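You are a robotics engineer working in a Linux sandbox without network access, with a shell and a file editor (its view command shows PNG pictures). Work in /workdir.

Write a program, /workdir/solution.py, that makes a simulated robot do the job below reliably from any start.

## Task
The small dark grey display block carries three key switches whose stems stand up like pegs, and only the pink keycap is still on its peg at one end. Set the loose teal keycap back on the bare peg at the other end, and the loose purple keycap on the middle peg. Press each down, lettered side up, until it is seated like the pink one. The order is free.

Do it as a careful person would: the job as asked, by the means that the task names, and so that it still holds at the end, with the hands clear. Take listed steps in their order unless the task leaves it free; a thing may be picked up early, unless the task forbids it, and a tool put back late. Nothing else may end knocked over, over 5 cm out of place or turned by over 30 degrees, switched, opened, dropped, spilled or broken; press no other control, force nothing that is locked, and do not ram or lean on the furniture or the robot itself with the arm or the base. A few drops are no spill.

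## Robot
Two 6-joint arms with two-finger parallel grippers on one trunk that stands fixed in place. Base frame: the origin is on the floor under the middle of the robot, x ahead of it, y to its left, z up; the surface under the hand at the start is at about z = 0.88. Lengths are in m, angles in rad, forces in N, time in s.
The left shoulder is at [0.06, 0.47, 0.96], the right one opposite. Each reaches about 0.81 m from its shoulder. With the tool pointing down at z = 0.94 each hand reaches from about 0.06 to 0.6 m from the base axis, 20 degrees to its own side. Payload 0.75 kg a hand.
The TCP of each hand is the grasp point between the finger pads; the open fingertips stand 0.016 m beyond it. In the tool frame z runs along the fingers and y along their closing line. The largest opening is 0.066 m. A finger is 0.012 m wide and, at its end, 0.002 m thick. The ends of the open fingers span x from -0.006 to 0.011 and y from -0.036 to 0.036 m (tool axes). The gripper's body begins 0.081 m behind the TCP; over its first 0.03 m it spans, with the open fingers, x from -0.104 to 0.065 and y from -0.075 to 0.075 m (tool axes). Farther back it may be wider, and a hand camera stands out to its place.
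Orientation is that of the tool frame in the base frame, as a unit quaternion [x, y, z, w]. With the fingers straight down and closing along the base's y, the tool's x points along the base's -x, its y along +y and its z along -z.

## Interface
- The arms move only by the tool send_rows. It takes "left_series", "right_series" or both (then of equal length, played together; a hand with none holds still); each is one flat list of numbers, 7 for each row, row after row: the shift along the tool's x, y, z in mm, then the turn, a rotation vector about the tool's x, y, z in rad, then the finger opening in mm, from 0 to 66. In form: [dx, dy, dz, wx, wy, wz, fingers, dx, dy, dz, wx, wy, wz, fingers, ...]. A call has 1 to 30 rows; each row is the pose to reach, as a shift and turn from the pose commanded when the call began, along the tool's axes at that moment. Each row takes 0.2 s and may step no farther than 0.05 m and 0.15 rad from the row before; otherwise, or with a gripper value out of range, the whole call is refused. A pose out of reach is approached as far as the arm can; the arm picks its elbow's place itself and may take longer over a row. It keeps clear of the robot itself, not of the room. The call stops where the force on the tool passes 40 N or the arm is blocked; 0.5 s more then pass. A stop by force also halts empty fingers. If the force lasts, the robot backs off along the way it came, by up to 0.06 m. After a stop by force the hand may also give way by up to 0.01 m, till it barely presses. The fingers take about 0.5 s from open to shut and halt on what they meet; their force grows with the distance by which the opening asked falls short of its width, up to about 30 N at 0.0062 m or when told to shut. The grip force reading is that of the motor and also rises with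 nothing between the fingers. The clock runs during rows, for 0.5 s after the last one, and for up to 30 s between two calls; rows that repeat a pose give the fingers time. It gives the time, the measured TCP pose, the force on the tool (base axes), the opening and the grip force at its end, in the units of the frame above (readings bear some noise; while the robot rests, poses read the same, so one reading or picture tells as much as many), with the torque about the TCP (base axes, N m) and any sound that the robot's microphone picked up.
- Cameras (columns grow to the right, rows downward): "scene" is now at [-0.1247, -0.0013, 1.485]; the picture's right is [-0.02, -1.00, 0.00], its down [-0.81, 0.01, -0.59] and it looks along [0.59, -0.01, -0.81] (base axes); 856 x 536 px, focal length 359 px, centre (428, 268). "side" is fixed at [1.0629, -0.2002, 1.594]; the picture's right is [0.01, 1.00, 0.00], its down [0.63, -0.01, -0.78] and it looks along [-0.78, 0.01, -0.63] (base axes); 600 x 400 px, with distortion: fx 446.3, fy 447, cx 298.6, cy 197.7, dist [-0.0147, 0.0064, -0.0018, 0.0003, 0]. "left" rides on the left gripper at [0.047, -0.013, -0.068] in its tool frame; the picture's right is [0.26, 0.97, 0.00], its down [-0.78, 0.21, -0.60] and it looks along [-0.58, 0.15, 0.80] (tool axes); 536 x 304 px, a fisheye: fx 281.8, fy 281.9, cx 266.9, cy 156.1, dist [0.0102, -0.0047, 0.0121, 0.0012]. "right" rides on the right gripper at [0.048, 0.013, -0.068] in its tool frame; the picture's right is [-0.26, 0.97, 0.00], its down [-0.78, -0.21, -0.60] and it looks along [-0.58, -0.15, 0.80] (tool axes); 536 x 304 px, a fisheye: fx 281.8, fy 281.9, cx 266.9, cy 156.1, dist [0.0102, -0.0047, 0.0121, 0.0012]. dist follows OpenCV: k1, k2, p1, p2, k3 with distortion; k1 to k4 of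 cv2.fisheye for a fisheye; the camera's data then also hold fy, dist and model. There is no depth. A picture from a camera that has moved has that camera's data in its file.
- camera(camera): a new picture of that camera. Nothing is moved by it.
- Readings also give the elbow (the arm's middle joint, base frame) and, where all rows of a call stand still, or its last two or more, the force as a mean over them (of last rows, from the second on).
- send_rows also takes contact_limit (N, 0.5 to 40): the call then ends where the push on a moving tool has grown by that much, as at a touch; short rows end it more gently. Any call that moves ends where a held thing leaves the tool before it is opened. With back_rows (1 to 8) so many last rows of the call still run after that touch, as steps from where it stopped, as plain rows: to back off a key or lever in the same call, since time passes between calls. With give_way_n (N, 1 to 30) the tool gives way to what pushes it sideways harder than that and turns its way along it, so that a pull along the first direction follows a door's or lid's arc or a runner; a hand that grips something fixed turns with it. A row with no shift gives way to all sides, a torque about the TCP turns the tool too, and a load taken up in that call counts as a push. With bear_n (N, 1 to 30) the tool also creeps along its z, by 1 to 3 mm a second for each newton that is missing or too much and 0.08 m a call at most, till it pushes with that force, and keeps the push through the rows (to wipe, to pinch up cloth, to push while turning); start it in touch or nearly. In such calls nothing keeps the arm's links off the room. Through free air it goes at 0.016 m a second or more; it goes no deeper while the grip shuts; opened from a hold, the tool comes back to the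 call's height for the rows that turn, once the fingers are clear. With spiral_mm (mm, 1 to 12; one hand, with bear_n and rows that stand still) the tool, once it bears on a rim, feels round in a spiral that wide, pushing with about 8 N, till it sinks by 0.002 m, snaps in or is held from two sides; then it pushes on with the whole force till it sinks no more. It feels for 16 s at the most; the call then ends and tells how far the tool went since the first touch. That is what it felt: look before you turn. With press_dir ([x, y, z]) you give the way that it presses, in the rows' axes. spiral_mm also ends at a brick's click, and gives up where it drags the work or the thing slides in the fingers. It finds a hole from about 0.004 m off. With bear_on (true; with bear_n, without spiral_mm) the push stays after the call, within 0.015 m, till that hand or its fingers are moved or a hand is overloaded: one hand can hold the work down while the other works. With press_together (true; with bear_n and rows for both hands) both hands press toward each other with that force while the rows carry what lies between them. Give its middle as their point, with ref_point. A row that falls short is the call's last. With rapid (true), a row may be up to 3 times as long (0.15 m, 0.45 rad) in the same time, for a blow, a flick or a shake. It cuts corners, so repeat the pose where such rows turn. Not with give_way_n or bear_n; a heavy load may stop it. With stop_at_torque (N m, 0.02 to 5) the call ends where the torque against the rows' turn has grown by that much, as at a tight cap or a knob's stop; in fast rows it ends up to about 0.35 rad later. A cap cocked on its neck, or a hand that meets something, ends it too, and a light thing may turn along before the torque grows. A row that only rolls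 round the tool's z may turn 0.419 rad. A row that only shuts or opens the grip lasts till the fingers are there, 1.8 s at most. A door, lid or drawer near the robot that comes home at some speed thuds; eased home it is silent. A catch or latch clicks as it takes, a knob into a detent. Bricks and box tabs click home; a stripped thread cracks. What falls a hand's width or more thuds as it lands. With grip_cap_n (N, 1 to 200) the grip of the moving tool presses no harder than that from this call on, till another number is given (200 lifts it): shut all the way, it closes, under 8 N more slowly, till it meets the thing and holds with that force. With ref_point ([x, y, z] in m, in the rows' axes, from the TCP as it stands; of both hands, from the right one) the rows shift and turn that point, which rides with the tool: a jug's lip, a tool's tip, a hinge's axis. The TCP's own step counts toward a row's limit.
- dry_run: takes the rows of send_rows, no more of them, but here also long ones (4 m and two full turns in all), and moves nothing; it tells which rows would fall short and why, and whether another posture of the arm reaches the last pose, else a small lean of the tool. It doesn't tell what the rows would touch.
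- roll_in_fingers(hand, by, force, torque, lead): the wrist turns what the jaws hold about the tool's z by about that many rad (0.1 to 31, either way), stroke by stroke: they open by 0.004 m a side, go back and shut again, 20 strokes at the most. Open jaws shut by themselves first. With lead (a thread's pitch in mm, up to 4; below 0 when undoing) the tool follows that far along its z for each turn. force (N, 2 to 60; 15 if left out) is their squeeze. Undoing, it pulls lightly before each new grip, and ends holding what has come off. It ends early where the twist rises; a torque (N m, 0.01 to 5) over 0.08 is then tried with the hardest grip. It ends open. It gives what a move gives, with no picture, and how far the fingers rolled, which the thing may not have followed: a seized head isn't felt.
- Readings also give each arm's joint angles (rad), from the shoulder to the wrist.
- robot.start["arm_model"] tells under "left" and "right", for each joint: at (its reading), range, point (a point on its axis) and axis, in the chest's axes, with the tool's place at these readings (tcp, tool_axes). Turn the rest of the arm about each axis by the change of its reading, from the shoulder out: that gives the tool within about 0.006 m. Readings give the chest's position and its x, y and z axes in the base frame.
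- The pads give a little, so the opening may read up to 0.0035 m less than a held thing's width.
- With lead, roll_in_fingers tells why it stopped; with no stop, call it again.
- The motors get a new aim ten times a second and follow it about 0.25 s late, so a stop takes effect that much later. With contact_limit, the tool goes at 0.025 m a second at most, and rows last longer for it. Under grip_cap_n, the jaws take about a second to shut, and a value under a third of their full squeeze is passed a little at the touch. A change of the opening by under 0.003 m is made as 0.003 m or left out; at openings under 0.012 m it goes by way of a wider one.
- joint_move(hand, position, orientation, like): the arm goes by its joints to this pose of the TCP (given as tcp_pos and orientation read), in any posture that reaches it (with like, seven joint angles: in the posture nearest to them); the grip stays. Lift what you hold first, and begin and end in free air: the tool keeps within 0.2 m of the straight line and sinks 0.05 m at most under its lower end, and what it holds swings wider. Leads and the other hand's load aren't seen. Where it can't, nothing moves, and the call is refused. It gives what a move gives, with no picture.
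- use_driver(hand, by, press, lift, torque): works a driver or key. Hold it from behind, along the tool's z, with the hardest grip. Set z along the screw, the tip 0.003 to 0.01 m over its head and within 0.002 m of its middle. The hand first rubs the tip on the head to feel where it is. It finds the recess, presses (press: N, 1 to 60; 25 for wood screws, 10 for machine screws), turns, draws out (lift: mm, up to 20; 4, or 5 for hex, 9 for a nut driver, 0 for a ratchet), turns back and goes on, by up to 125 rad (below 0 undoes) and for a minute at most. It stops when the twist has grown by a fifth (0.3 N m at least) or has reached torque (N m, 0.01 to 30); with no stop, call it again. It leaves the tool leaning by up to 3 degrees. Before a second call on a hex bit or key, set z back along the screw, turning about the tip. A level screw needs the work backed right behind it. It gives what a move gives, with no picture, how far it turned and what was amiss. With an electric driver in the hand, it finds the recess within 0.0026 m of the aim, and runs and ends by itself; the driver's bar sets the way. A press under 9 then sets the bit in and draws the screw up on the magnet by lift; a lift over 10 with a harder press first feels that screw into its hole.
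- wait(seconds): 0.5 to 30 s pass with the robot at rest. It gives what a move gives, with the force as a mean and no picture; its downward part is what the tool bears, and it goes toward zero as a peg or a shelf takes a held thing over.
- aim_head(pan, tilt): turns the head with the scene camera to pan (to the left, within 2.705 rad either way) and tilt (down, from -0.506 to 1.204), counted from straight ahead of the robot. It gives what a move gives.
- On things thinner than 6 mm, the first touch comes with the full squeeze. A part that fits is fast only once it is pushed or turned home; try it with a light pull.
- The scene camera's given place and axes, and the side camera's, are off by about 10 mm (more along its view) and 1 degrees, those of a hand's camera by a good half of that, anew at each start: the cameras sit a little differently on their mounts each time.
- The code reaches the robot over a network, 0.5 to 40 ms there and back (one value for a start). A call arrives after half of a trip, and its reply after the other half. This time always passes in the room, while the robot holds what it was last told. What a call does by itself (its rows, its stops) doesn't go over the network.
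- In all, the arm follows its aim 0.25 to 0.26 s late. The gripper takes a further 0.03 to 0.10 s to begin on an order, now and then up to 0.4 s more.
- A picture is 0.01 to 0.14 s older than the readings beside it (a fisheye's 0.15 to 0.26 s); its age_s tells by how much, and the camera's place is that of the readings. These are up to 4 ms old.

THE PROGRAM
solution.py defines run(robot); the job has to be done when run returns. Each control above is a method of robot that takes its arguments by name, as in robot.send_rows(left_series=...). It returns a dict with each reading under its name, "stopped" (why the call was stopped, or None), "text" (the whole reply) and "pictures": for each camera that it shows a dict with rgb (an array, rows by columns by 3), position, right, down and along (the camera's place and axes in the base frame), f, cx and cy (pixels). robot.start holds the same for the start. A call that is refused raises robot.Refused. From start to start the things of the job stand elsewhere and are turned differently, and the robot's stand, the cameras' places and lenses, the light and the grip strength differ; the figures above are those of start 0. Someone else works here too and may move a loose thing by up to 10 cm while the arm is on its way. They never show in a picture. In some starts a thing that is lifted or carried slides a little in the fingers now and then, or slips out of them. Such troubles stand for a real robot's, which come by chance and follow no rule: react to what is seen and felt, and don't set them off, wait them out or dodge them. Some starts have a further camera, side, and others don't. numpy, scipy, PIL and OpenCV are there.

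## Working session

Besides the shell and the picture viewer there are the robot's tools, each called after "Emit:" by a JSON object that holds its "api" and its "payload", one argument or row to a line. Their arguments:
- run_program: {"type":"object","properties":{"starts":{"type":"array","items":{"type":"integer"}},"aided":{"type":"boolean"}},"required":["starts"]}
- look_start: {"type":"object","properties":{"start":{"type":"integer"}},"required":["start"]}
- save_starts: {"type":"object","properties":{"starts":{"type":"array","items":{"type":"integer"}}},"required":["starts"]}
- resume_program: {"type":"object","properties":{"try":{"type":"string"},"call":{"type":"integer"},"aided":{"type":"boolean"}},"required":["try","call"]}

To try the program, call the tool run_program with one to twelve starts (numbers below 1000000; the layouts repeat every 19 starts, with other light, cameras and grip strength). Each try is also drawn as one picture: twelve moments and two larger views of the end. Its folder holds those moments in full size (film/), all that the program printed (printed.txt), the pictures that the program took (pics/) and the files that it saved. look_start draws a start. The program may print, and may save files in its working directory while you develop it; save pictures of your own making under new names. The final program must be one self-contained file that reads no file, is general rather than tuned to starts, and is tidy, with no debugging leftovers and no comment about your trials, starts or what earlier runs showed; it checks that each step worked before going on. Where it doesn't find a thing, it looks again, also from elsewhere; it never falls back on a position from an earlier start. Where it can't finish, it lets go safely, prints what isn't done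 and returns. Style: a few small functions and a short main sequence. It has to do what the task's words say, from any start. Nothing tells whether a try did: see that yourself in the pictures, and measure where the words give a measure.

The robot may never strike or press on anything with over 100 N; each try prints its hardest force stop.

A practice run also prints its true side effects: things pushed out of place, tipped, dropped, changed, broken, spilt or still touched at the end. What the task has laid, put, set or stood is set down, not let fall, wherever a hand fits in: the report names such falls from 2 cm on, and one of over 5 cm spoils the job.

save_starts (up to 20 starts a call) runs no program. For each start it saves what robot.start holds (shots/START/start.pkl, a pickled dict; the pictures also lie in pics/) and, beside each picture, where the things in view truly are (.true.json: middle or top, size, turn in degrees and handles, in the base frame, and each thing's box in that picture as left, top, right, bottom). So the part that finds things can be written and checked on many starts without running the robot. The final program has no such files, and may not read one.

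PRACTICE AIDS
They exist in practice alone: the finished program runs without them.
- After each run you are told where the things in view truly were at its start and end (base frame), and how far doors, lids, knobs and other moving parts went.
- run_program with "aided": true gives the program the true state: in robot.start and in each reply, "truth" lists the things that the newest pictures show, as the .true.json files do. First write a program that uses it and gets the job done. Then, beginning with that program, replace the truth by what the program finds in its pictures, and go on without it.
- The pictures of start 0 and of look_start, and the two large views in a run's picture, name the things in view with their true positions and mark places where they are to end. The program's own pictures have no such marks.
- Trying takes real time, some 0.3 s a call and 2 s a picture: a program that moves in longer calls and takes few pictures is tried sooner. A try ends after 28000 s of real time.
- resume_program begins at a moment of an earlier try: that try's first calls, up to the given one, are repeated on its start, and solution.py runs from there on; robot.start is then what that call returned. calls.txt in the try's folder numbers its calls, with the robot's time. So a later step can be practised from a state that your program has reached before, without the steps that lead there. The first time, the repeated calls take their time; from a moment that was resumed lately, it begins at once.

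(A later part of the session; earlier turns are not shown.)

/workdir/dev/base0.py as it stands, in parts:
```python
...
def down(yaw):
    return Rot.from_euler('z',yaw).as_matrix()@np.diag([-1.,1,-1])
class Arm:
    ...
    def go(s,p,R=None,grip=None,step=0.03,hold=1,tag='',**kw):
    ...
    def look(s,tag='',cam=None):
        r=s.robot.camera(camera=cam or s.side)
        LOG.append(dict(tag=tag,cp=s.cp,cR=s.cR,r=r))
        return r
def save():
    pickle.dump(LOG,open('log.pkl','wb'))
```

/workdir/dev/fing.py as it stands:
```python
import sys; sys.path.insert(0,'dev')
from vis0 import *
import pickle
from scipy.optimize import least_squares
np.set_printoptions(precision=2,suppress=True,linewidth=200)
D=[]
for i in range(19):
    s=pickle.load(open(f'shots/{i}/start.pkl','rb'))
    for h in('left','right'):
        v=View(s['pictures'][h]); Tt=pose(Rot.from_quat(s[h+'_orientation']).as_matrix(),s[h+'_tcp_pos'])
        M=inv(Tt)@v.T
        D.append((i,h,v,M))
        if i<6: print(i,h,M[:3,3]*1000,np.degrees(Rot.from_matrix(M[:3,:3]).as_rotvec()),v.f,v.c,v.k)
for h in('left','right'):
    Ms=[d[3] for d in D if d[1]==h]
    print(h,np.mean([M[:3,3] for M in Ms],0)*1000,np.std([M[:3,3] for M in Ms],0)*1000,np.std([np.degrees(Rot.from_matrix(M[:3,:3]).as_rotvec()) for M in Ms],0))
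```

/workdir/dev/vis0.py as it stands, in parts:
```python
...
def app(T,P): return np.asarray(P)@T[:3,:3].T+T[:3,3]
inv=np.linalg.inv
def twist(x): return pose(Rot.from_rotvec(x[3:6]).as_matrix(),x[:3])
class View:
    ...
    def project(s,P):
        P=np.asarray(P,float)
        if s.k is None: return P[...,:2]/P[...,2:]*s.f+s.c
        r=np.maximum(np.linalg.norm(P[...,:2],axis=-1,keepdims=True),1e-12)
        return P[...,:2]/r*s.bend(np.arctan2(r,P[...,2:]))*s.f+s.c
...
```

```bash
cd /workdir; cat >> dev/fing.py <<'E'
def lines(g,op):
    a,z,th,sx,sy,sx2=g; a,z,th=a/1000,z/1000,th/1000; out=[]
    for s in(-1,1):
        y=s*op/2; h=0.03
        out+=[([a,y,z],[-a,y,z]),([-a,y,z],[-a-sx*h,y,z-h]),([a,y+s*th,z],[a+sx2*h,y+s*(th+sy*h),z-h])]
    return np.array(out)
def pts(g,op):
    L=lines(g,op); P=[];Dd=[]
    for k,(A,B) in enumerate(L):
        t=np.linspace(.15,.85,8) if k%3==0 else np.linspace(.05,.8,16)
        P.append(A+t[:,None]*(B-A)); Dd.append(np.tile(B-A,(len(t),1)))
    return np.vstack(P),np.vstack(Dd)
def meas(view,T,P,D,reach):
    u=view.project(app(T,P)); d=view.project(app(T,P+D*0.01))-u; d/=np.linalg.norm(d,axis=1)[:,None]
    n=np.c_[-d[:,1],d[:,0]]
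    o=np.arange(-reach-1,reach+1.01,0.25)
    g=(u[:,None]+o[None,:,None]*n[:,None]).astype(np.float32)
    prof=cv2.remap(np.log(view.img.mean(2)+25),g[...,0],g[...,1],cv2.INTER_CUBIC)
    G=np.abs(prof[:,6:]-prof[:,:-6]); oo=o[3:-3]
    i=np.argmax(G,1)
    return u+oo[i][:,None]*n,n
L=pickle.load(open('runs/002_start1/log.pkl','rb'))
extra=[(View(l['r']['pictures']['left']),op) for l,op in zip([l for l in L if l['r'].get('pictures')][3:5],(0.0301,0.0179))]
g=np.array([5,16,2,0.25,0.35,0.25]); X=np.zeros((len(D),6))
obs=[(k,d[2],0.066) for k,d in enumerate(D)]+[(2,v,op) for v,op in extra]
for reach in(25,16,10,6,4,3,3):
    M=[meas(v,inv(D[k][3]@twist(X[k])),*pts(g,op),reach) for k,v,op in obs]
    def res(x):
        gg=x[:6]; XX=x[6:].reshape(-1,6)
        out=[np.sum((v.project(app(inv(D[k][3]@twist(XX[k])),pts(gg,op)[0]))-u)*n,1) for (k,v,op),(u,n) in zip(obs,M)]
        out=np.concatenate(out); s=reach/6
        out=np.sign(out)*np.sqrt(np.log1p((out/s)**2))
        return np.r_[out,(XX/[.004,.004,.004,.012,.012,.012]).ravel()*1.5]
    r=least_squares(res,np.r_[g,X.ravel()],x_scale='jac',max_nfev=12)
    g=r.x[:6]; X=r.x[6:].reshape(-1,6)
    print(reach,np.round(g,3).tolist(),np.median(np.abs(r.fun))*reach/6)
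for k,d in enumerate(D): print(d[0],d[1],((d[3]@twist(X[k]))[:3,3]-d[3][:3,3])*1000,np.degrees(X[k,3:]))
ims=[]
for k,v,op in obs[:10]+obs[-2:]:
    im=cv2.resize(v.rgb,None,fx=2,fy=2)
    for p in (v.project(app(inv(D[k][3]@twist(X[k])),pts(g,op)[0]))+.5)*2: cv2.circle(im,tuple(p.astype(int)),1,(255,255,0),-1)
    ims.append(im[80:400,140:940])
cv2.imwrite('/tmp/m.png',np.vstack([np.hstack(ims[i:i+2]) for i in (0,2,4,10)])[...,::-1])
E
time python3 dev/fing.py | tail -n +15
```

```text
25 [4.362, 14.007, 6.564, 0.167, 0.124, 0.311] 0.783785504112943
16 [4.687, 15.86, 3.349, 0.173, 0.269, 0.257] 0.40159835886518674
10 [5.0, 16.082, 0.91, 0.177, 0.321, 0.241] 0.28841306628126
6 [5.124, 16.302, -0.082, 0.179, 0.318, 0.241] 0.23672431572187427
4 [5.153, 16.38, -0.358, 0.179, 0.313, 0.244] 0.2145650457437099
3 [5.145, 16.442, -0.326, 0.178, 0.297, 0.249] 0.21564659537396488
3 [5.16, 16.45, -0.409, 0.178, 0.313, 0.244] 0.22764549592896907
0 left [-6.98  2.73  8.53] [-0.17 -1.1  -0.38]
0 right [-5.97 -5.01 -4.43] [-0.79  0.35  0.54]
1 left [-10.63   1.32   6.29] [-0.32 -0.86 -0.89]
1 right [-6.68  0.6   2.4 ] [0.17 1.14 0.46]
2 left [-2.66  2.01  0.26] [ 0.07 -0.93 -0.03]
2 right [ 3.23  0.4  -2.6 ] [0.63 0.91 1.08]
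3 left [  1.74  -2.75 -10.4 ] [ 0.   -0.62 -1.36]
3 right [-6.05 -4.09 -5.28] [-0.17  0.34  0.2 ]
4 left [-0.24  1.91  4.39] [ 1.01 -0.91 -0.58]
4 right [-5.94 -5.39  4.6 ] [-0.27  0.4   0.94]
5 left [ 0.1  -0.66 -4.65] [ 0.62 -1.02 -0.07]
5 right [-9.75 -3.73  7.88] [-0.1   0.55  0.45]
6 left [-3.69 -0.61 -7.43] [-0.27 -0.97 -0.27]
6 right [-3.99 -1.09  9.85] [0.43 1.21 0.55]
7 left [-3.13 -2.5  -3.56] [-0.64 -0.9   0.36]
7 right [ 0.57  5.06 -5.87] [0.34 1.56 0.26]
8 left [-4.1   5.14  6.98] [ 0.31 -1.01 -0.35]
8 right [-6.35 -3.36  4.83] [-0.04  0.92  0.31]
9 left [-0.23  5.02 -2.94] [0.11 0.   0.36]
9 right [-3.    1.09 -6.68] [-0.52  1.14  0.4 ]
10 left [-8.84  3.61  2.89] [-0.34 -0.95 -0.37]
10 right [  2.28   0.41 -10.05] [0.52 0.88 0.59]
11 left [-8.11  6.67  6.36] [-0.41 -0.35  0.07]
11 right [-3.53 -2.49 -6.18] [0.02 0.62 0.68]
12 left [ -5.24   0.02 -11.41] [-0.14 -0.26 -0.55]
12 right [-7.58 -1.47  1.47] [-0.32  1.33  0.85]
13 left [-2.52  0.38 -1.31] [ 0.89 -0.94 -0.39]
13 right [-4.03  2.01 -1.61] [-0.01  1.42  0.21]
14 left [-4.92  4.9   2.65] [ 0.08 -0.46 -1.05]
14 right [-7.3   1.5   2.06] [0.11 1.61 0.35]
15 left [-5.27 -3.42 -2.9 ] [ 0.11 -1.3  -0.17]
15 right [-4.82 -1.79 -1.07] [0.4  1.01 0.98]
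16 left [-4.54  5.11  5.69] [ 0.27 -0.27 -0.37]
16 right [-2.78 -7.05  4.  ] [0.31 0.23 0.39]
17 left [-5.04  4.49 -0.75] [-0.63 -0.93  0.35]
17 right [-6.33 -3.    8.35] [0.27 1.18 0.34]
18 left [-6.21  0.09  1.74] [ 0.15 -1.26 -0.62]
18 right [ 3.62 -1.1  -2.28] [0.67 0.6  0.55]
real	2m3.998s
user	2m22.215s
sys	0m0.360s
```

View /tmp/m.png

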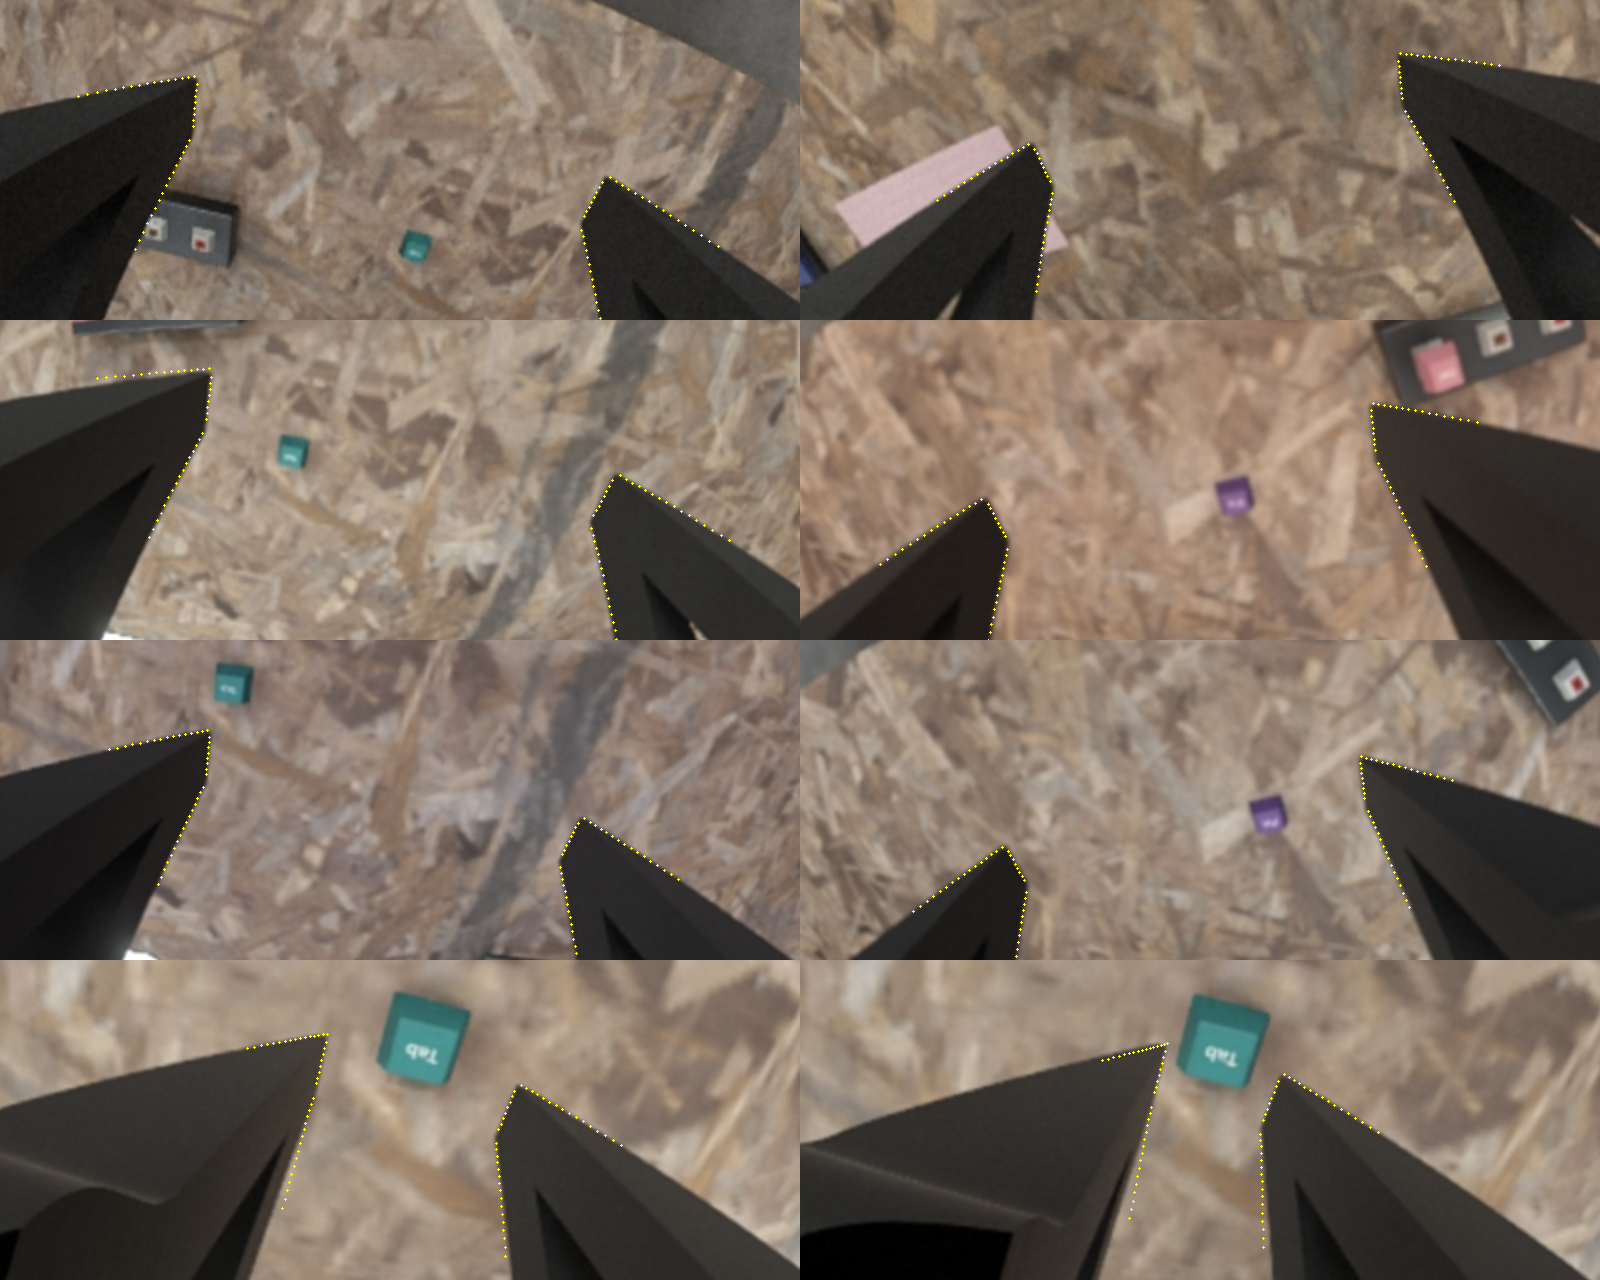

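```bash
cd /workdir; cat > dev/e3.py <<'E'
def run(robot):
    for side,y in (('left',.25),('right',-.25)):
        a=Arm(robot,side)
        a.go([0.36,y,0.97],down(0),hold=3)
        for g in (66,44,28,16,5):
            a.go(a.cp,grip=g,tag='g',hold=3); a.look('fing %s %g'%(side,a.r[side+'_opening']))
    save()
E
cat dev/base0.py dev/e3.py > solution.py
```

```text
(no output)
```

Emit:
{"api": "run_program", "payload": {
  "starts": [2,3,5,6,8,12]
}}

```text
start 2: the program ran to its end; ended at 20 s after 22 calls; force stops 0; side effects: none; picture: runs/004_start2/film.png
truly, at the start (base frame, m): keycap display block middle [0.308, 0.07, 0.893], turned -149.0 degrees; keycap middle [0.4, 0.15, 0.884], turned -90.0 degrees; keycap middle [0.281, 0.054, 0.911], turned -149.0 degrees; keycap middle [0.38, -0.07, 0.884], turned -90.0 degrees; divider strip middle [0.65, 0.193, 0.881], turned -91.0 degrees; five-light frame plate middle [0.664, 0.39, 0.882], turned -91.0 degrees; number-pad switch plate middle [0.7, 0.044, 0.881], turned -89.0 degrees; red test key middle [0.55, -0.386, 0.915], slid to -0.0 (shut 0.0, open 0.004)
truly, at the end (base frame, m): keycap display block middle [0.308, 0.07, 0.893], turned -149.0 degrees; keycap middle [0.4, 0.15, 0.884], turned -90.0 degrees; keycap middle [0.38, -0.07, 0.884], turned -90.0 degrees; keycap middle [0.281, 0.054, 0.911], turned -149.0 degrees; yellow test key middle [0.55, -0.41, 0.915], slid to -0.0 (shut 0.0, open 0.004); green test key middle [0.55, -0.434, 0.915], slid to -0.0 (shut 0.0, open 0.004); blue test key middle [0.55, -0.458, 0.915], slid to -0.0 (shut 0.0, open 0.004); key tester middle [0.58, -0.43, 0.894], turned -90.0 degrees; divider strip middle [0.65, 0.193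, 0.881], turned -91.0 degrees; five-light frame plate middle [0.664, 0.39, 0.882], turned -91.0 degrees; key tester switch middle [0.598, -0.474, 0.908], turned to 9.0 degrees (shut 9.0, open -9.0); short base plate middle [0.707, -0.136, 0.881], turned -91.0 degrees; red-stem key switch middle [0.547, -0.565, 0.892], turned -66.0 degrees; red-stem key switch middle [0.584, -0.562, 0.892], turned -91.0 degrees; brown-stem key switch middle [0.547, -0.598, 0.892], turned -96.0 degrees; aluminium offcut middle [0.502, 0.615, 0.881], turned -26.0 degrees
truly, parts that move: red test key slides from 0 (shut) to 4 (open) mm: -0 at the start, -0 to -0 on the way, -0 at the end; yellow test key slides from 0 (shut) to 4 (open) mm: -0 at the start, -0 to -0 on the way, -0 at the end; green test key slides from 0 (shut) to 4 (open) mm: -0 at the start, -0 to -0 on the way, -0 at the end; blue test key slides from 0 (shut) to 4 (open) mm: -0 at the start, -0 to -0 on the way, -0 at the end; key tester switch turns from 9 (shut) to -9 (open) degrees: 9 at the start, 9 to 9 on the way, 9 at the end
 t 2.0 cmd [0.36 0.25 0.97] err [-0.7 -2.3 -6.8] rot [ 0.8   1.15 -0.11] F [14.3, -11.7, 2.0] op 0.066 0.1 None []
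g t 3.3 cmd [0.36 0.25 0.97] err [-0.9 -2.1 -6.8] rot [ 0.8   1.15 -0.11] F [13.4, -10.7, 1.7] op 0.066 0.0 None []
g t 4.9 cmd [0.36 0.25 0.97] err [-0.7 -2.2 -6.7] rot [ 0.46  0.8  -0.11] F [14.5, -10.7, 1.4] op 0.0441 0.0 None []
g t 6.3 cmd [0.36 0.25 0.97] err [-0.5 -1.6 -6.5] rot [ 0.46  0.8  -0.11] F [11.5, -10.4, 0.9] op 0.0279 0.1 None []
g t 7.7 cmd [0.36 0.25 0.97] err [-0.8 -1.6 -6.5] rot [ 0.34  0.8  -0.11] F [11.4, -8.6, 0.4] op 0.0159 0.0 None []
g t 9.3 cmd [0.36 0.25 0.97] err [-1.1 -1.7 -6.6] rot [ 0.34  0.92 -0.11] F [10.7, -8.9, 1.0] op 0.006 0.1 None []
 t 12.0 cmd [ 0.36 -0.25  0.97] err [ 0.3  2.  -6.7] rot [-0.46  0.8   0.  ] F [12.1, 10.3, 0.9] op 0.066 0.1 None []
g t 13.4 cmd [ 0.36 -0.25  0.97] err [ 0.1  1.8 -6.7] rot [-0.46  0.8   0.  ] F [11.5, 9.9, 0.8] op 0.066 0.1 None []
g t 15.0 cmd [ 0.36 -0.25  0.97] err [ 0.1  1.5 -6.3] rot [0.   1.03 0.  ] F [11.3, 9.4, 1.4] op 0.0441 0.1 None []
g t 16.6 cmd [ 0.36 -0.25  0.97] err [ 0.4  1.1 -6.3] rot [0.   0.92 0.11] F [10.1, 6.0, 1.4] op 0.0279 0.0 None []
g t 18.1 cmd [ 0.36 -0.25  0.97] err [ 0.5  0.9 -6.2] rot [-0.11  0.8   0.11] F [11.1, 6.3, -0.2] op 0.0159 0.1 None []
g t 19.7 cmd [ 0.36 -0.25  0.97] err [ 0.3  1.1 -6.1] rot [0.   0.8  0.11] F [4.8, 3.0, -2.4] op 0.006 0.1 None []

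start 3: the program ran to its end; ended at 19 s after 22 calls; force stops 0; side effects: none; picture: runs/004_start3/film.png
truly, at the start (base frame, m): keycap display block middle [0.312, -0.003, 0.893], turned -163.0 degrees; keycap middle [0.281, -0.013, 0.911], turned -163.0 degrees; keycap middle [0.4, 0.15, 0.884], turned -90.0 degrees; keycap middle [0.38, -0.07, 0.884], turned -90.0 degrees; divider strip middle [0.65, 0.193, 0.881], turned -91.0 degrees; red test key middle [0.55, -0.386, 0.915], slid to -0.0 (shut 0.0, open 0.004); number-pad switch plate middle [0.7, 0.044, 0.881], turned -89.0 degrees; yellow test key middle [0.55, -0.41, 0.915], slid to -0.0 (shut 0.0, open 0.004); five-light frame plate middle [0.664, 0.391, 0.882], turned -91.0 degrees
truly, at the end (base frame, m): keycap display block middle [0.312, -0.003, 0.893], turned -163.0 degrees; keycap middle [0.4, 0.15, 0.884], turned -90.0 degrees; keycap middle [0.38, -0.07, 0.884], turned -90.0 degrees; red test key middle [0.55, -0.386, 0.915], slid to -0.0 (shut 0.0, open 0.004); keycap middle [0.281, -0.013, 0.911], turned -163.0 degrees; yellow test key middle [0.55, -0.41, 0.915], slid to -0.0 (shut 0.0, open 0.004); blue test key middle [0.55, -0.458, 0.915], slid to -0.0 (shut 0.0, open 0.004); key tester middle [0.58, -0.43, 0.894], turned -90.0 degrees; divider strip middle [0.65, 0.193, 0.881], turned -91.0 degrees; key tester switch middle [0.598, -0.474, 0.908], turned to 9.0 degrees (shut 9.0, open -9.0); five-light frame plate middle [0.664, 0.391, 0.882], turned -91.0 degrees; short base plate middle [0.707, -0.135, 0.881], turned -91.0 degrees; red-stem key switch middle [0.547, -0.565, 0.892], turned -66.0 degrees; red-stem key switch middle [0.585, -0.562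, 0.892], turned -91.0 degrees; number-pad switch plate middle [0.7, 0.044, 0.881], turned -89.0 degrees; brown-stem key switch middle [0.547, -0.597, 0.892], turned -96.0 degrees
truly, parts that move: red test key slides from 0 (shut) to 4 (open) mm: -0 at the start, -0 to -0 on the way, -0 at the end; yellow test key slides from 0 (shut) to 4 (open) mm: -0 at the start, -0 to -0 on the way, -0 at the end; green test key slides from 0 (shut) to 4 (open) mm: -0 at the start, -0 to -0 on the way, -0 at the end; blue test key slides from 0 (shut) to 4 (open) mm: -0 at the start, -0 to -0 on the way, -0 at the end; key tester switch turns from 9 (shut) to -9 (open) degrees: 9 at the start, 9 to 9 on the way, 9 at the end
 t 2.2 cmd [0.36 0.25 0.97] err [ 0.8 -1.4 -5.7] rot [0.57 0.92 0.11] F [12.2, -9.6, 1.8] op 0.066 0.0 None []
g t 3.5 cmd [0.36 0.25 0.97] err [ 0.6 -1.3 -5.7] rot [0.57 0.92 0.11] F [11.0, -9.2, 0.1] op 0.066 0.0 None []
g t 5.0 cmd [0.36 0.25 0.97] err [ 0.1 -0.8 -5.8] rot [0.34 1.03 0.11] F [9.9, -5.0, 0.0] op 0.0439 0.0 None []
g t 6.5 cmd [0.36 0.25 0.97] err [ 0.1 -0.8 -5.7] rot [0.23 1.03 0.11] F [10.7, -7.3, 0.3] op 0.0281 0.0 None []
g t 8.0 cmd [0.36 0.25 0.97] err [ 0.  -0.8 -5.7] rot [0.23 0.92 0.11] F [9.9, -6.6, 0.7] op 0.0161 0.1 None []
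g t 9.6 cmd [0.36 0.25 0.97] err [ 0.  -0.8 -5.6] rot [0.23 0.92 0.11] F [10.8, -7.1, 0.9] op 0.006 0.0 None []
 t 12.1 cmd [ 0.36 -0.25  0.97] err [ 0.7  2.6 -5. ] rot [-0.23  1.03  0.  ] F [10.8, 8.8, 1.5] op 0.066 0.1 None []
g t 13.4 cmd [ 0.36 -0.25  0.97] err [ 0.7  2.5 -4.9] rot [-0.23  1.03  0.  ] F [8.8, 7.2, -0.3] op 0.066 0.0 None []
g t 14.9 cmd [ 0.36 -0.25  0.97] err [ 0.8  2.5 -5.3] rot [-0.23  0.92  0.  ] F [12.0, 9.4, 1.3] op 0.0439 0.1 None []
g t 16.4 cmd [ 0.36 -0.25  0.97] err [ 0.6  2.4 -4.9] rot [-0.11  0.92  0.  ] F [11.9, 9.1, 1.1] op 0.0281 0.0 None []
g t 18.0 cmd [ 0.36 -0.25  0.97] err [ 0.7  2.4 -5.3] rot [0.  0.8 0. ] F [9.4, 8.1, -0.1] op 0.0161 0.1 None []
g t 19.5 cmd [ 0.36 -0.25  0.97] err [-0.1  1.8 -4.9] rot [-0.23  1.03  0.11] F [7.6, 7.5, -0.4] op 0.006 0.1 None []

start 5: the program ran to its end; ended at 21 s after 22 calls; force stops 0; side effects: none; picture: runs/004_start5/film.png
truly, at the start (base frame, m): keycap display block middle [0.295, 0.033, 0.893], turned -64.0 degrees; keycap middle [0.4, 0.1, 0.884], turned -90.0 degrees; keycap middle [0.309, 0.004, 0.911], turned -64.0 degrees; keycap middle [0.38, -0.12, 0.884], turned -90.0 degrees; divider strip middle [0.65, 0.143, 0.881], turned -91.0 degrees; five-light frame plate middle [0.664, 0.34, 0.882], turned -91.0 degrees; number-pad switch plate middle [0.7, -0.006, 0.881], turned -89.0 degrees
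truly, at the end (base frame, m): keycap display block middle [0.295, 0.033, 0.893], turned -64.0 degrees; keycap middle [0.38, -0.12, 0.884], turned -90.0 degrees; keycap middle [0.4, 0.1, 0.884], turned -90.0 degrees; keycap middle [0.309, 0.004, 0.911], turned -64.0 degrees; yellow test key middle [0.55, -0.46, 0.915], slid to -0.0 (shut 0.0, open 0.004); green test key middle [0.55, -0.484, 0.915], slid to -0.0 (shut 0.0, open 0.004); five-light frame plate middle [0.664, 0.34, 0.882], turned -91.0 degrees; blue test key middle [0.55, -0.508, 0.915], slid to -0.0 (shut 0.0, open 0.004); key tester middle [0.58, -0.48, 0.894], turned -90.0 degrees; divider strip middle [0.65, 0.143, 0.881], turned -91.0 degrees; short base plate middle [0.707, -0.186, 0.881], turned -91.0 degrees; aluminium offcut middle [0.502, 0.565, 0.881], turned -26.0 degrees; key tester switch middle [0.598, -0.524, 0.908], turned to 9.0 degrees (shut 9.0, open -9.0); number-pad switch plate middle [0.7, -0.006, 0.881], turned -89.0 degrees
truly, parts that move: red test key slides from 0 (shut) to 4 (open) mm: -0 at the start, -0 to -0 on the way, -0 at the end; yellow test key slides from 0 (shut) to 4 (open) mm: -0 at the start, -0 to -0 on the way, -0 at the end; green test key slides from 0 (shut) to 4 (open) mm: -0 at the start, -0 to -0 on the way, -0 at the end; blue test key slides from 0 (shut) to 4 (open) mm: -0 at the start, -0 to -0 on the way, -0 at the end; key tester switch turns from 9 (shut) to -9 (open) degrees: 9 at the start, 9 to 9 on the way, 9 at the end
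 t 2.4 cmd [0.36 0.25 0.97] err [ 0.3 -0.1 -6.3] rot [0.57 0.8  0.23] F [12.4, -10.1, 1.5] op 0.066 0.1 None []
g t 3.7 cmd [0.36 0.25 0.97] err [ 0.2  0.  -6.3] rot [0.57 0.8  0.23] F [11.1, -9.5, 0.5] op 0.066 0.0 None []
g t 5.3 cmd [0.36 0.25 0.97] err [ 0.   0.  -6.2] rot [0.46 0.92 0.11] F [9.5, -8.2, -0.7] op 0.0439 0.1 None []
g t 6.8 cmd [0.36 0.25 0.97] err [ 0.1  0.  -6. ] rot [0.23 0.69 0.11] F [11.9, -9.2, 0.9] op 0.0281 0.0 None []
g t 8.4 cmd [0.36 0.25 0.97] err [-0.1  0.2 -5.8] rot [0.23 0.69 0.23] F [3.1, -2.8, -6.0] op 0.0161 0.0 None []
g t 10.2 cmd [0.36 0.25 0.97] err [-0.2  0.3 -5.5] rot [0.23 0.8  0.23] F [4.0, -3.8, -5.3] op 0.006 0.0 None []
 t 12.9 cmd [ 0.36 -0.25  0.97] err [ 0.6  2.1 -2.1] rot [-0.11  0.92 -0.23] F [10.8, 9.5, 2.8] op 0.066 0.0 None []
g t 14.2 cmd [ 0.36 -0.25  0.97] err [ 0.5  2.  -2.2] rot [-0.11  0.92 -0.23] F [9.9, 8.9, 3.1] op 0.066 0.0 None []
g t 15.8 cmd [ 0.36 -0.25  0.97] err [ 0.8  1.7 -2.7] rot [-0.11  0.69 -0.23] F [11.5, 9.2, 2.7] op 0.0439 0.0 None []
g t 17.4 cmd [ 0.36 -0.25  0.97] err [ 0.6  1.5 -2.8] rot [-0.11  0.69 -0.23] F [8.4, 7.6, 1.9] op 0.0281 0.1 None []
g t 18.9 cmd [ 0.36 -0.25  0.97] err [ 0.5  1.4 -2.7] rot [-0.11  0.69 -0.23] F [3.9, 3.3, -2.9] op 0.0161 0.1 None []
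g t 20.5 cmd [ 0.36 -0.25  0.97] err [ 0.4  1.4 -2.5] rot [-0.11  0.69 -0.23] F [3.0, 2.2, -2.5] op 0.006 0.1 None []

start 6: the program ran to its end; ended at 20 s after 22 calls; force stops 0; side effects: none; picture: runs/004_start6/film.png
truly, at the start (base frame, m): keycap display block middle [0.274, 0.002, 0.893], turned -33.0 degrees; keycap middle [0.301, -0.016, 0.911], turned -33.0 degrees; keycap middle [0.4, 0.15, 0.884], turned -90.0 degrees; keycap middle [0.38, -0.07, 0.884], turned -90.0 degrees; divider strip middle [0.65, 0.193, 0.881], turned -91.0 degrees; five-light frame plate middle [0.664, 0.39, 0.882], turned -91.0 degrees; number-pad switch plate middle [0.7, 0.044, 0.881], turned -89.0 degrees; red test key middle [0.55, -0.386, 0.915], slid to -0.0 (shut 0.0, open 0.004); aluminium offcut middle [0.502, 0.615, 0.881], turned -26.0 degrees; yellow test key middle [0.55, -0.41, 0.915], slid to -0.0 (shut 0.0, open 0.004)
truly, at the end (base frame, m): keycap display block middle [0.274, 0.002, 0.893], turned -33.0 degrees; keycap middle [0.4, 0.15, 0.884], turned -90.0 degrees; keycap middle [0.38, -0.07, 0.884], turned -90.0 degrees; keycap middle [0.301, -0.016, 0.911], turned -33.0 degrees; blue test key middle [0.55, -0.458, 0.915], slid to -0.0 (shut 0.0, open 0.004); key tester middle [0.58, -0.43, 0.894], turned -90.0 degrees; divider strip middle [0.65, 0.193, 0.881], turned -91.0 degrees; five-light frame plate middle [0.664, 0.39, 0.882], turned -91.0 degrees; key tester switch middle [0.598, -0.474, 0.908], turned to 9.0 degrees (shut 9.0, open -9.0); short base plate middle [0.707, -0.136, 0.881], turned -91.0 degrees; red-stem key switch middle [0.547, -0.565, 0.892], turned -66.0 degrees; red-stem key switch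 middle [0.584, -0.562, 0.892], turned -91.0 degrees; aluminium offcut middle [0.502, 0.615, 0.881], turned -26.0 degrees; number-pad switch plate middle [0.7, 0.044, 0.881], turned -89.0 degrees; brown-stem key switch middle [0.547, -0.598, 0.892], turned -96.0 degrees; switch tray middle [0.565, -0.6, 0.889], turned -88.0 degrees
truly, parts that move: red test key slides from 0 (shut) to 4 (open) mm: -0 at the start, -0 to -0 on the way, -0 at the end; yellow test key slides from 0 (shut) to 4 (open) mm: -0 at the start, -0 to -0 on the way, -0 at the end; green test key slides from 0 (shut) to 4 (open) mm: -0 at the start, -0 to -0 on the way, -0 at the end; blue test key slides from 0 (shut) to 4 (open) mm: -0 at the start, -0 to -0 on the way, -0 at the end; key tester switch turns from 9 (shut) to -9 (open) degrees: 9 at the start, 9 to 9 on the way, 9 at the end
 t 1.8 cmd [0.36 0.25 0.97] err [ 1.2 -1.4 -0.1] rot [ 0.34  0.34 -0.23] F [8.9, -6.7, 4.2] op 0.066 0.1 None []
g t 3.1 cmd [0.36 0.25 0.97] err [ 1.  -1.4 -0.3] rot [ 0.34  0.34 -0.23] F [8.6, -5.5, 3.5] op 0.066 0.1 None []
g t 4.7 cmd [0.36 0.25 0.97] err [ 1.3 -1.6 -1.2] rot [0.11 0.11 0.34] F [9.8, -6.5, 2.1] op 0.044 0.0 None []
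g t 6.3 cmd [0.36 0.25 0.97] err [ 0.6 -1.6 -1. ] rot [0.23 0.34 0.34] F [2.5, -0.6, -1.5] op 0.028 0.0 None []
g t 7.7 cmd [0.36 0.25 0.97] err [ 0.  -1.3 -1.1] rot [0.34 0.46 0.34] F [1.5, -0.2, -1.9] op 0.016 0.0 None []
g t 9.3 cmd [0.36 0.25 0.97] err [ 0.5 -1.7 -1.2] rot [0.23 0.23 0.34] F [7.7, -6.7, 1.9] op 0.006 0.0 None []
 t 11.8 cmd [ 0.36 -0.25  0.97] err [-1.   0.8 -5.4] rot [-0.46  1.03  0.34] F [10.9, 9.2, 1.5] op 0.066 0.1 None []
g t 13.2 cmd [ 0.36 -0.25  0.97] err [-1.1  0.6 -5.4] rot [-0.46  1.03  0.34] F [10.5, 9.8, -0.1] op 0.066 0.1 None []
g t 14.8 cmd [ 0.36 -0.25  0.97] err [-1.2  0.4 -5.4] rot [-0.46  1.03  0.23] F [9.8, 7.9, -0.1] op 0.044 0.0 None []
g t 16.4 cmd [ 0.36 -0.25  0.97] err [-1.3  0.4 -5.2] rot [-0.34  1.03  0.23] F [8.4, 5.8, -2.1] op 0.028 0.0 None []
g t 17.9 cmd [ 0.36 -0.25  0.97] err [-1.4  0.3 -5.1] rot [-0.34  1.03  0.23] F [8.1, 5.9, -1.3] op 0.016 0.0 None []
g t 19.5 cmd [ 0.36 -0.25  0.97] err [-1.2  0.4 -5.2] rot [-0.34  1.03  0.23] F [8.6, 6.9, 0.8] op 0.006 0.0 None []

start 8: the program ran to its end; ended at 20 s after 22 calls; force stops 0; side effects: none; picture: runs/004_start8/film.png
truly, at the start (base frame, m): keycap display block middle [0.281, 0.079, 0.893], turned 106.0 degrees; keycap middle [0.272, 0.11, 0.911], turned 106.0 degrees; keycap middle [0.38, -0.07, 0.884], turned -90.0 degrees; keycap middle [0.4, 0.15, 0.884], turned -90.0 degrees; divider strip middle [0.65, 0.193, 0.881], turned -91.0 degrees; red test key middle [0.55, -0.386, 0.915], slid to -0.0 (shut 0.0, open 0.004); yellow test key middle [0.55, -0.41, 0.915], slid to -0.0 (shut 0.0, open 0.004); five-light frame plate middle [0.664, 0.39, 0.882], turned -91.0 degrees
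truly, at the end (base frame, m): keycap display block middle [0.281, 0.079, 0.893], turned 106.0 degrees; keycap middle [0.4, 0.15, 0.884], turned -90.0 degrees; keycap middle [0.272, 0.11, 0.911], turned 106.0 degrees; keycap middle [0.38, -0.07, 0.884], turned -90.0 degrees; yellow test key middle [0.55, -0.41, 0.915], slid to -0.0 (shut 0.0, open 0.004); green test key middle [0.55, -0.434, 0.915], slid to -0.0 (shut 0.0, open 0.004); blue test key middle [0.55, -0.458, 0.915], slid to -0.0 (shut 0.0, open 0.004); key tester middle [0.58, -0.43, 0.894], turned -90.0 degrees; divider strip middle [0.65, 0.193, 0.881], turned -91.0 degrees; five-light frame plate middle [0.664, 0.39, 0.882], turned -91.0 degrees; key tester switch middle [0.598, -0.474, 0.908], turned to 9.0 degrees (shut 9.0, open -9.0); short base plate middle [0.707, -0.136, 0.881], turned -91.0 degrees; red-stem key switch middle [0.547, -0.565, 0.892], turned -66.0 degrees; red-stem key switch middle [0.584, -0.562, 0.892], turned -91.0 degrees; aluminium offcut middle [0.502, 0.615, 0.881], turned -26.0 degrees; number-pad switch plate middle [0.7, 0.044, 0.881], turned -89.0 degrees
truly, parts that move: red test key slides from 0 (shut) to 4 (open) mm: -0 at the start, -0 to -0 on the way, -0 at the end; yellow test key slides from 0 (shut) to 4 (open) mm: -0 at the start, -0 to -0 on the way, -0 at the end; green test key slides from 0 (shut) to 4 (open) mm: -0 at the start, -0 to -0 on the way, -0 at the end; blue test key slides from 0 (shut) to 4 (open) mm: -0 at the start, -0 to -0 on the way, -0 at the end; key tester switch turns from 9 (shut) to -9 (open) degrees: 9 at the start, 9 to 9 on the way, 9 at the end
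 t 2.4 cmd [0.36 0.25 0.97] err [ 0.5 -3.6  2.8] rot [-0.34 -0.23  0.  ] F [5.1, -4.3, 5.5] op 0.0659 0.1 None []
g t 3.7 cmd [0.36 0.25 0.97] err [ 0.4 -3.4  2.4] rot [-0.23 -0.23  0.  ] F [4.5, -3.5, 4.5] op 0.0659 0.0 None []
g t 5.3 cmd [0.36 0.25 0.97] err [ 0.3 -3.3  2. ] rot [-0.34 -0.11  0.  ] F [1.0, -2.5, 3.9] op 0.0442 0.0 None []
g t 6.8 cmd [0.36 0.25 0.97] err [ 0.1 -3.3  1.7] rot [-0.34 -0.11  0.  ] F [-0.2, -1.2, 3.0] op 0.0282 0.0 None []
g t 8.4 cmd [0.36 0.25 0.97] err [ 0.  -3.2  1.5] rot [-0.34 -0.11  0.11] F [0.1, -2.2, 1.4] op 0.016 0.1 None []
g t 10.0 cmd [0.36 0.25 0.97] err [-0.1 -3.4  1.3] rot [-0.34  0.    0.11] F [0.9, -1.3, 1.6] op 0.0061 0.1 None []
 t 12.5 cmd [ 0.36 -0.25  0.97] err [ 1.  -0.6 -4.7] rot [-0.34  1.03 -0.11] F [14.2, 11.8, 2.8] op 0.0659 0.1 None []
g t 13.8 cmd [ 0.36 -0.25  0.97] err [ 0.8 -0.8 -4.7] rot [-0.34  1.03 -0.23] F [13.5, 11.3, 0.9] op 0.0659 0.0 None []
g t 15.4 cmd [ 0.36 -0.25  0.97] err [ 0.7 -1.1 -4.7] rot [-0.34  1.03 -0.11] F [9.8, 7.7, 0.0] op 0.0442 0.0 None []
g t 17.0 cmd [ 0.36 -0.25  0.97] err [ 0.5 -1.2 -4.5] rot [-0.23  1.15 -0.11] F [10.2, 8.4, 0.3] op 0.0282 0.0 None []
g t 18.5 cmd [ 0.36 -0.25  0.97] err [ 0.3 -0.8 -4.5] rot [ 0.    1.15 -0.11] F [12.0, 9.0, 2.0] op 0.016 0.0 None []
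g t 20.1 cmd [ 0.36 -0.25  0.97] err [ 0.3 -1.1 -4.4] rot [-0.11  1.15 -0.11] F [7.0, 5.0, -1.7] op 0.0061 0.1 None []

start 12: the program ran to its end; ended at 19 s after 22 calls; force stops 0; side effects: none; picture: runs/004_start12/film.png
truly, at the start (base frame, m): keycap display block middle [0.291, 0.029, 0.893], turned -154.0 degrees; keycap middle [0.262, 0.015, 0.911], turned -154.0 degrees; keycap middle [0.4, 0.15, 0.884], turned -90.0 degrees; keycap middle [0.38, -0.07, 0.884], turned -90.0 degrees; divider strip middle [0.65, 0.193, 0.881], turned -91.0 degrees; red test key middle [0.55, -0.386, 0.915], slid to -0.0 (shut 0.0, open 0.004); five-light frame plate middle [0.664, 0.39, 0.882], turned -91.0 degrees
truly, at the end (base frame, m): keycap display block middle [0.291, 0.029, 0.893], turned -154.0 degrees; keycap middle [0.4, 0.15, 0.884], turned -90.0 degrees; keycap middle [0.38, -0.07, 0.884], turned -90.0 degrees; red test key middle [0.55, -0.386, 0.915], slid to -0.0 (shut 0.0, open 0.004); yellow test key middle [0.55, -0.41, 0.915], slid to -0.0 (shut 0.0, open 0.004); keycap middle [0.262, 0.015, 0.911], turned -154.0 degrees; green test key middle [0.55, -0.434, 0.915], slid to -0.0 (shut 0.0, open 0.004); blue test key middle [0.55, -0.458, 0.915], slid to -0.0 (shut 0.0, open 0.004); key tester middle [0.58, -0.43, 0.894], turned -90.0 degrees; divider strip middle [0.65, 0.193, 0.881], turned -91.0 degrees; five-light frame plate middle [0.664, 0.39, 0.882], turned -91.0 degrees; key tester switch middle [0.598, -0.474, 0.908], turned to 9.0 degrees (shut 9.0, open -9.0); short base plate middle [0.707, -0.136, 0.881], turned -91.0 degrees; red-stem key switch middle [0.547, -0.565, 0.892], turned -66.0 degrees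; red-stem key switch middle [0.584, -0.562, 0.892], turned -91.0 degrees; number-pad switch plate middle [0.7, 0.044, 0.881], turned -89.0 degrees
truly, parts that move: red test key slides from 0 (shut) to 4 (open) mm: -0 at the start, -0 to -0 on the way, -0 at the end; yellow test key slides from 0 (shut) to 4 (open) mm: -0 at the start, -0 to -0 on the way, -0 at the end; green test key slides from 0 (shut) to 4 (open) mm: -0 at the start, -0 to -0 on the way, -0 at the end; blue test key slides from 0 (shut) to 4 (open) mm: -0 at the start, -0 to -0 on the way, -0 at the end; key tester switch turns from 9 (shut) to -9 (open) degrees: 9 at the start, 9 to 9 on the way, 9 at the end
 t 2.1 cmd [0.36 0.25 0.97] err [ 0.6 -1.5  8.1] rot [-0.46 -0.46  0.23] F [0.7, -2.0, 6.1] op 0.0659 0.0 None []
g t 3.5 cmd [0.36 0.25 0.97] err [ 0.5 -1.3  7.7] rot [-0.46 -0.46  0.23] F [0.2, -0.9, 5.8] op 0.0659 0.2 None []
g t 5.0 cmd [0.36 0.25 0.97] err [ 0.4 -1.6  5.7] rot [-0.46 -0.46  0.23] F [1.2, -1.5, 4.7] op 0.0441 0.1 None []
g t 6.3 cmd [0.36 0.25 0.97] err [ 0.1 -1.3  4.9] rot [-0.34 -0.34  0.23] F [3.7, -2.1, 6.2] op 0.0279 0.1 None []
g t 7.8 cmd [0.36 0.25 0.97] err [ 0.  -1.1  4.6] rot [-0.34 -0.34  0.34] F [2.2, -2.3, 4.9] op 0.016 0.1 None []
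g t 9.5 cmd [0.36 0.25 0.97] err [ 0.1 -1.1  4.4] rot [-0.34 -0.34  0.34] F [-4.1, 1.3, 0.9] op 0.0061 0.1 None []
 t 12.2 cmd [ 0.36 -0.25  0.97] err [ 0.5  2.4 -6.1] rot [-0.23  1.03  0.  ] F [13.0, 10.3, 1.4] op 0.0659 0.0 None []
g t 13.5 cmd [ 0.36 -0.25  0.97] err [ 0.4  2.2 -6.2] rot [-0.23  1.03  0.  ] F [10.9, 9.7, 1.2] op 0.0659 0.1 None []
g t 15.1 cmd [ 0.36 -0.25  0.97] err [ 0.3  2.2 -5.9] rot [-0.23  1.03  0.  ] F [2.5, 2.0, -5.0] op 0.0441 0.1 None []
g t 16.4 cmd [ 0.36 -0.25  0.97] err [ 0.3  2.1 -5.6] rot [-0.23  1.03  0.  ] F [3.4, 2.1, -5.1] op 0.0279 0.0 None []
g t 17.7 cmd [ 0.36 -0.25  0.97] err [ 0.3  1.9 -5.5] rot [-0.23  1.03  0.  ] F [4.4, 2.9, -2.0] op 0.016 0.0 None []
g t 19.2 cmd [ 0.36 -0.25  0.97] err [ 0.2  1.9 -5.3] rot [-0.23  1.03  0.  ] F [5.0, 3.2, -2.6] op 0.0061 0.1 None []
```

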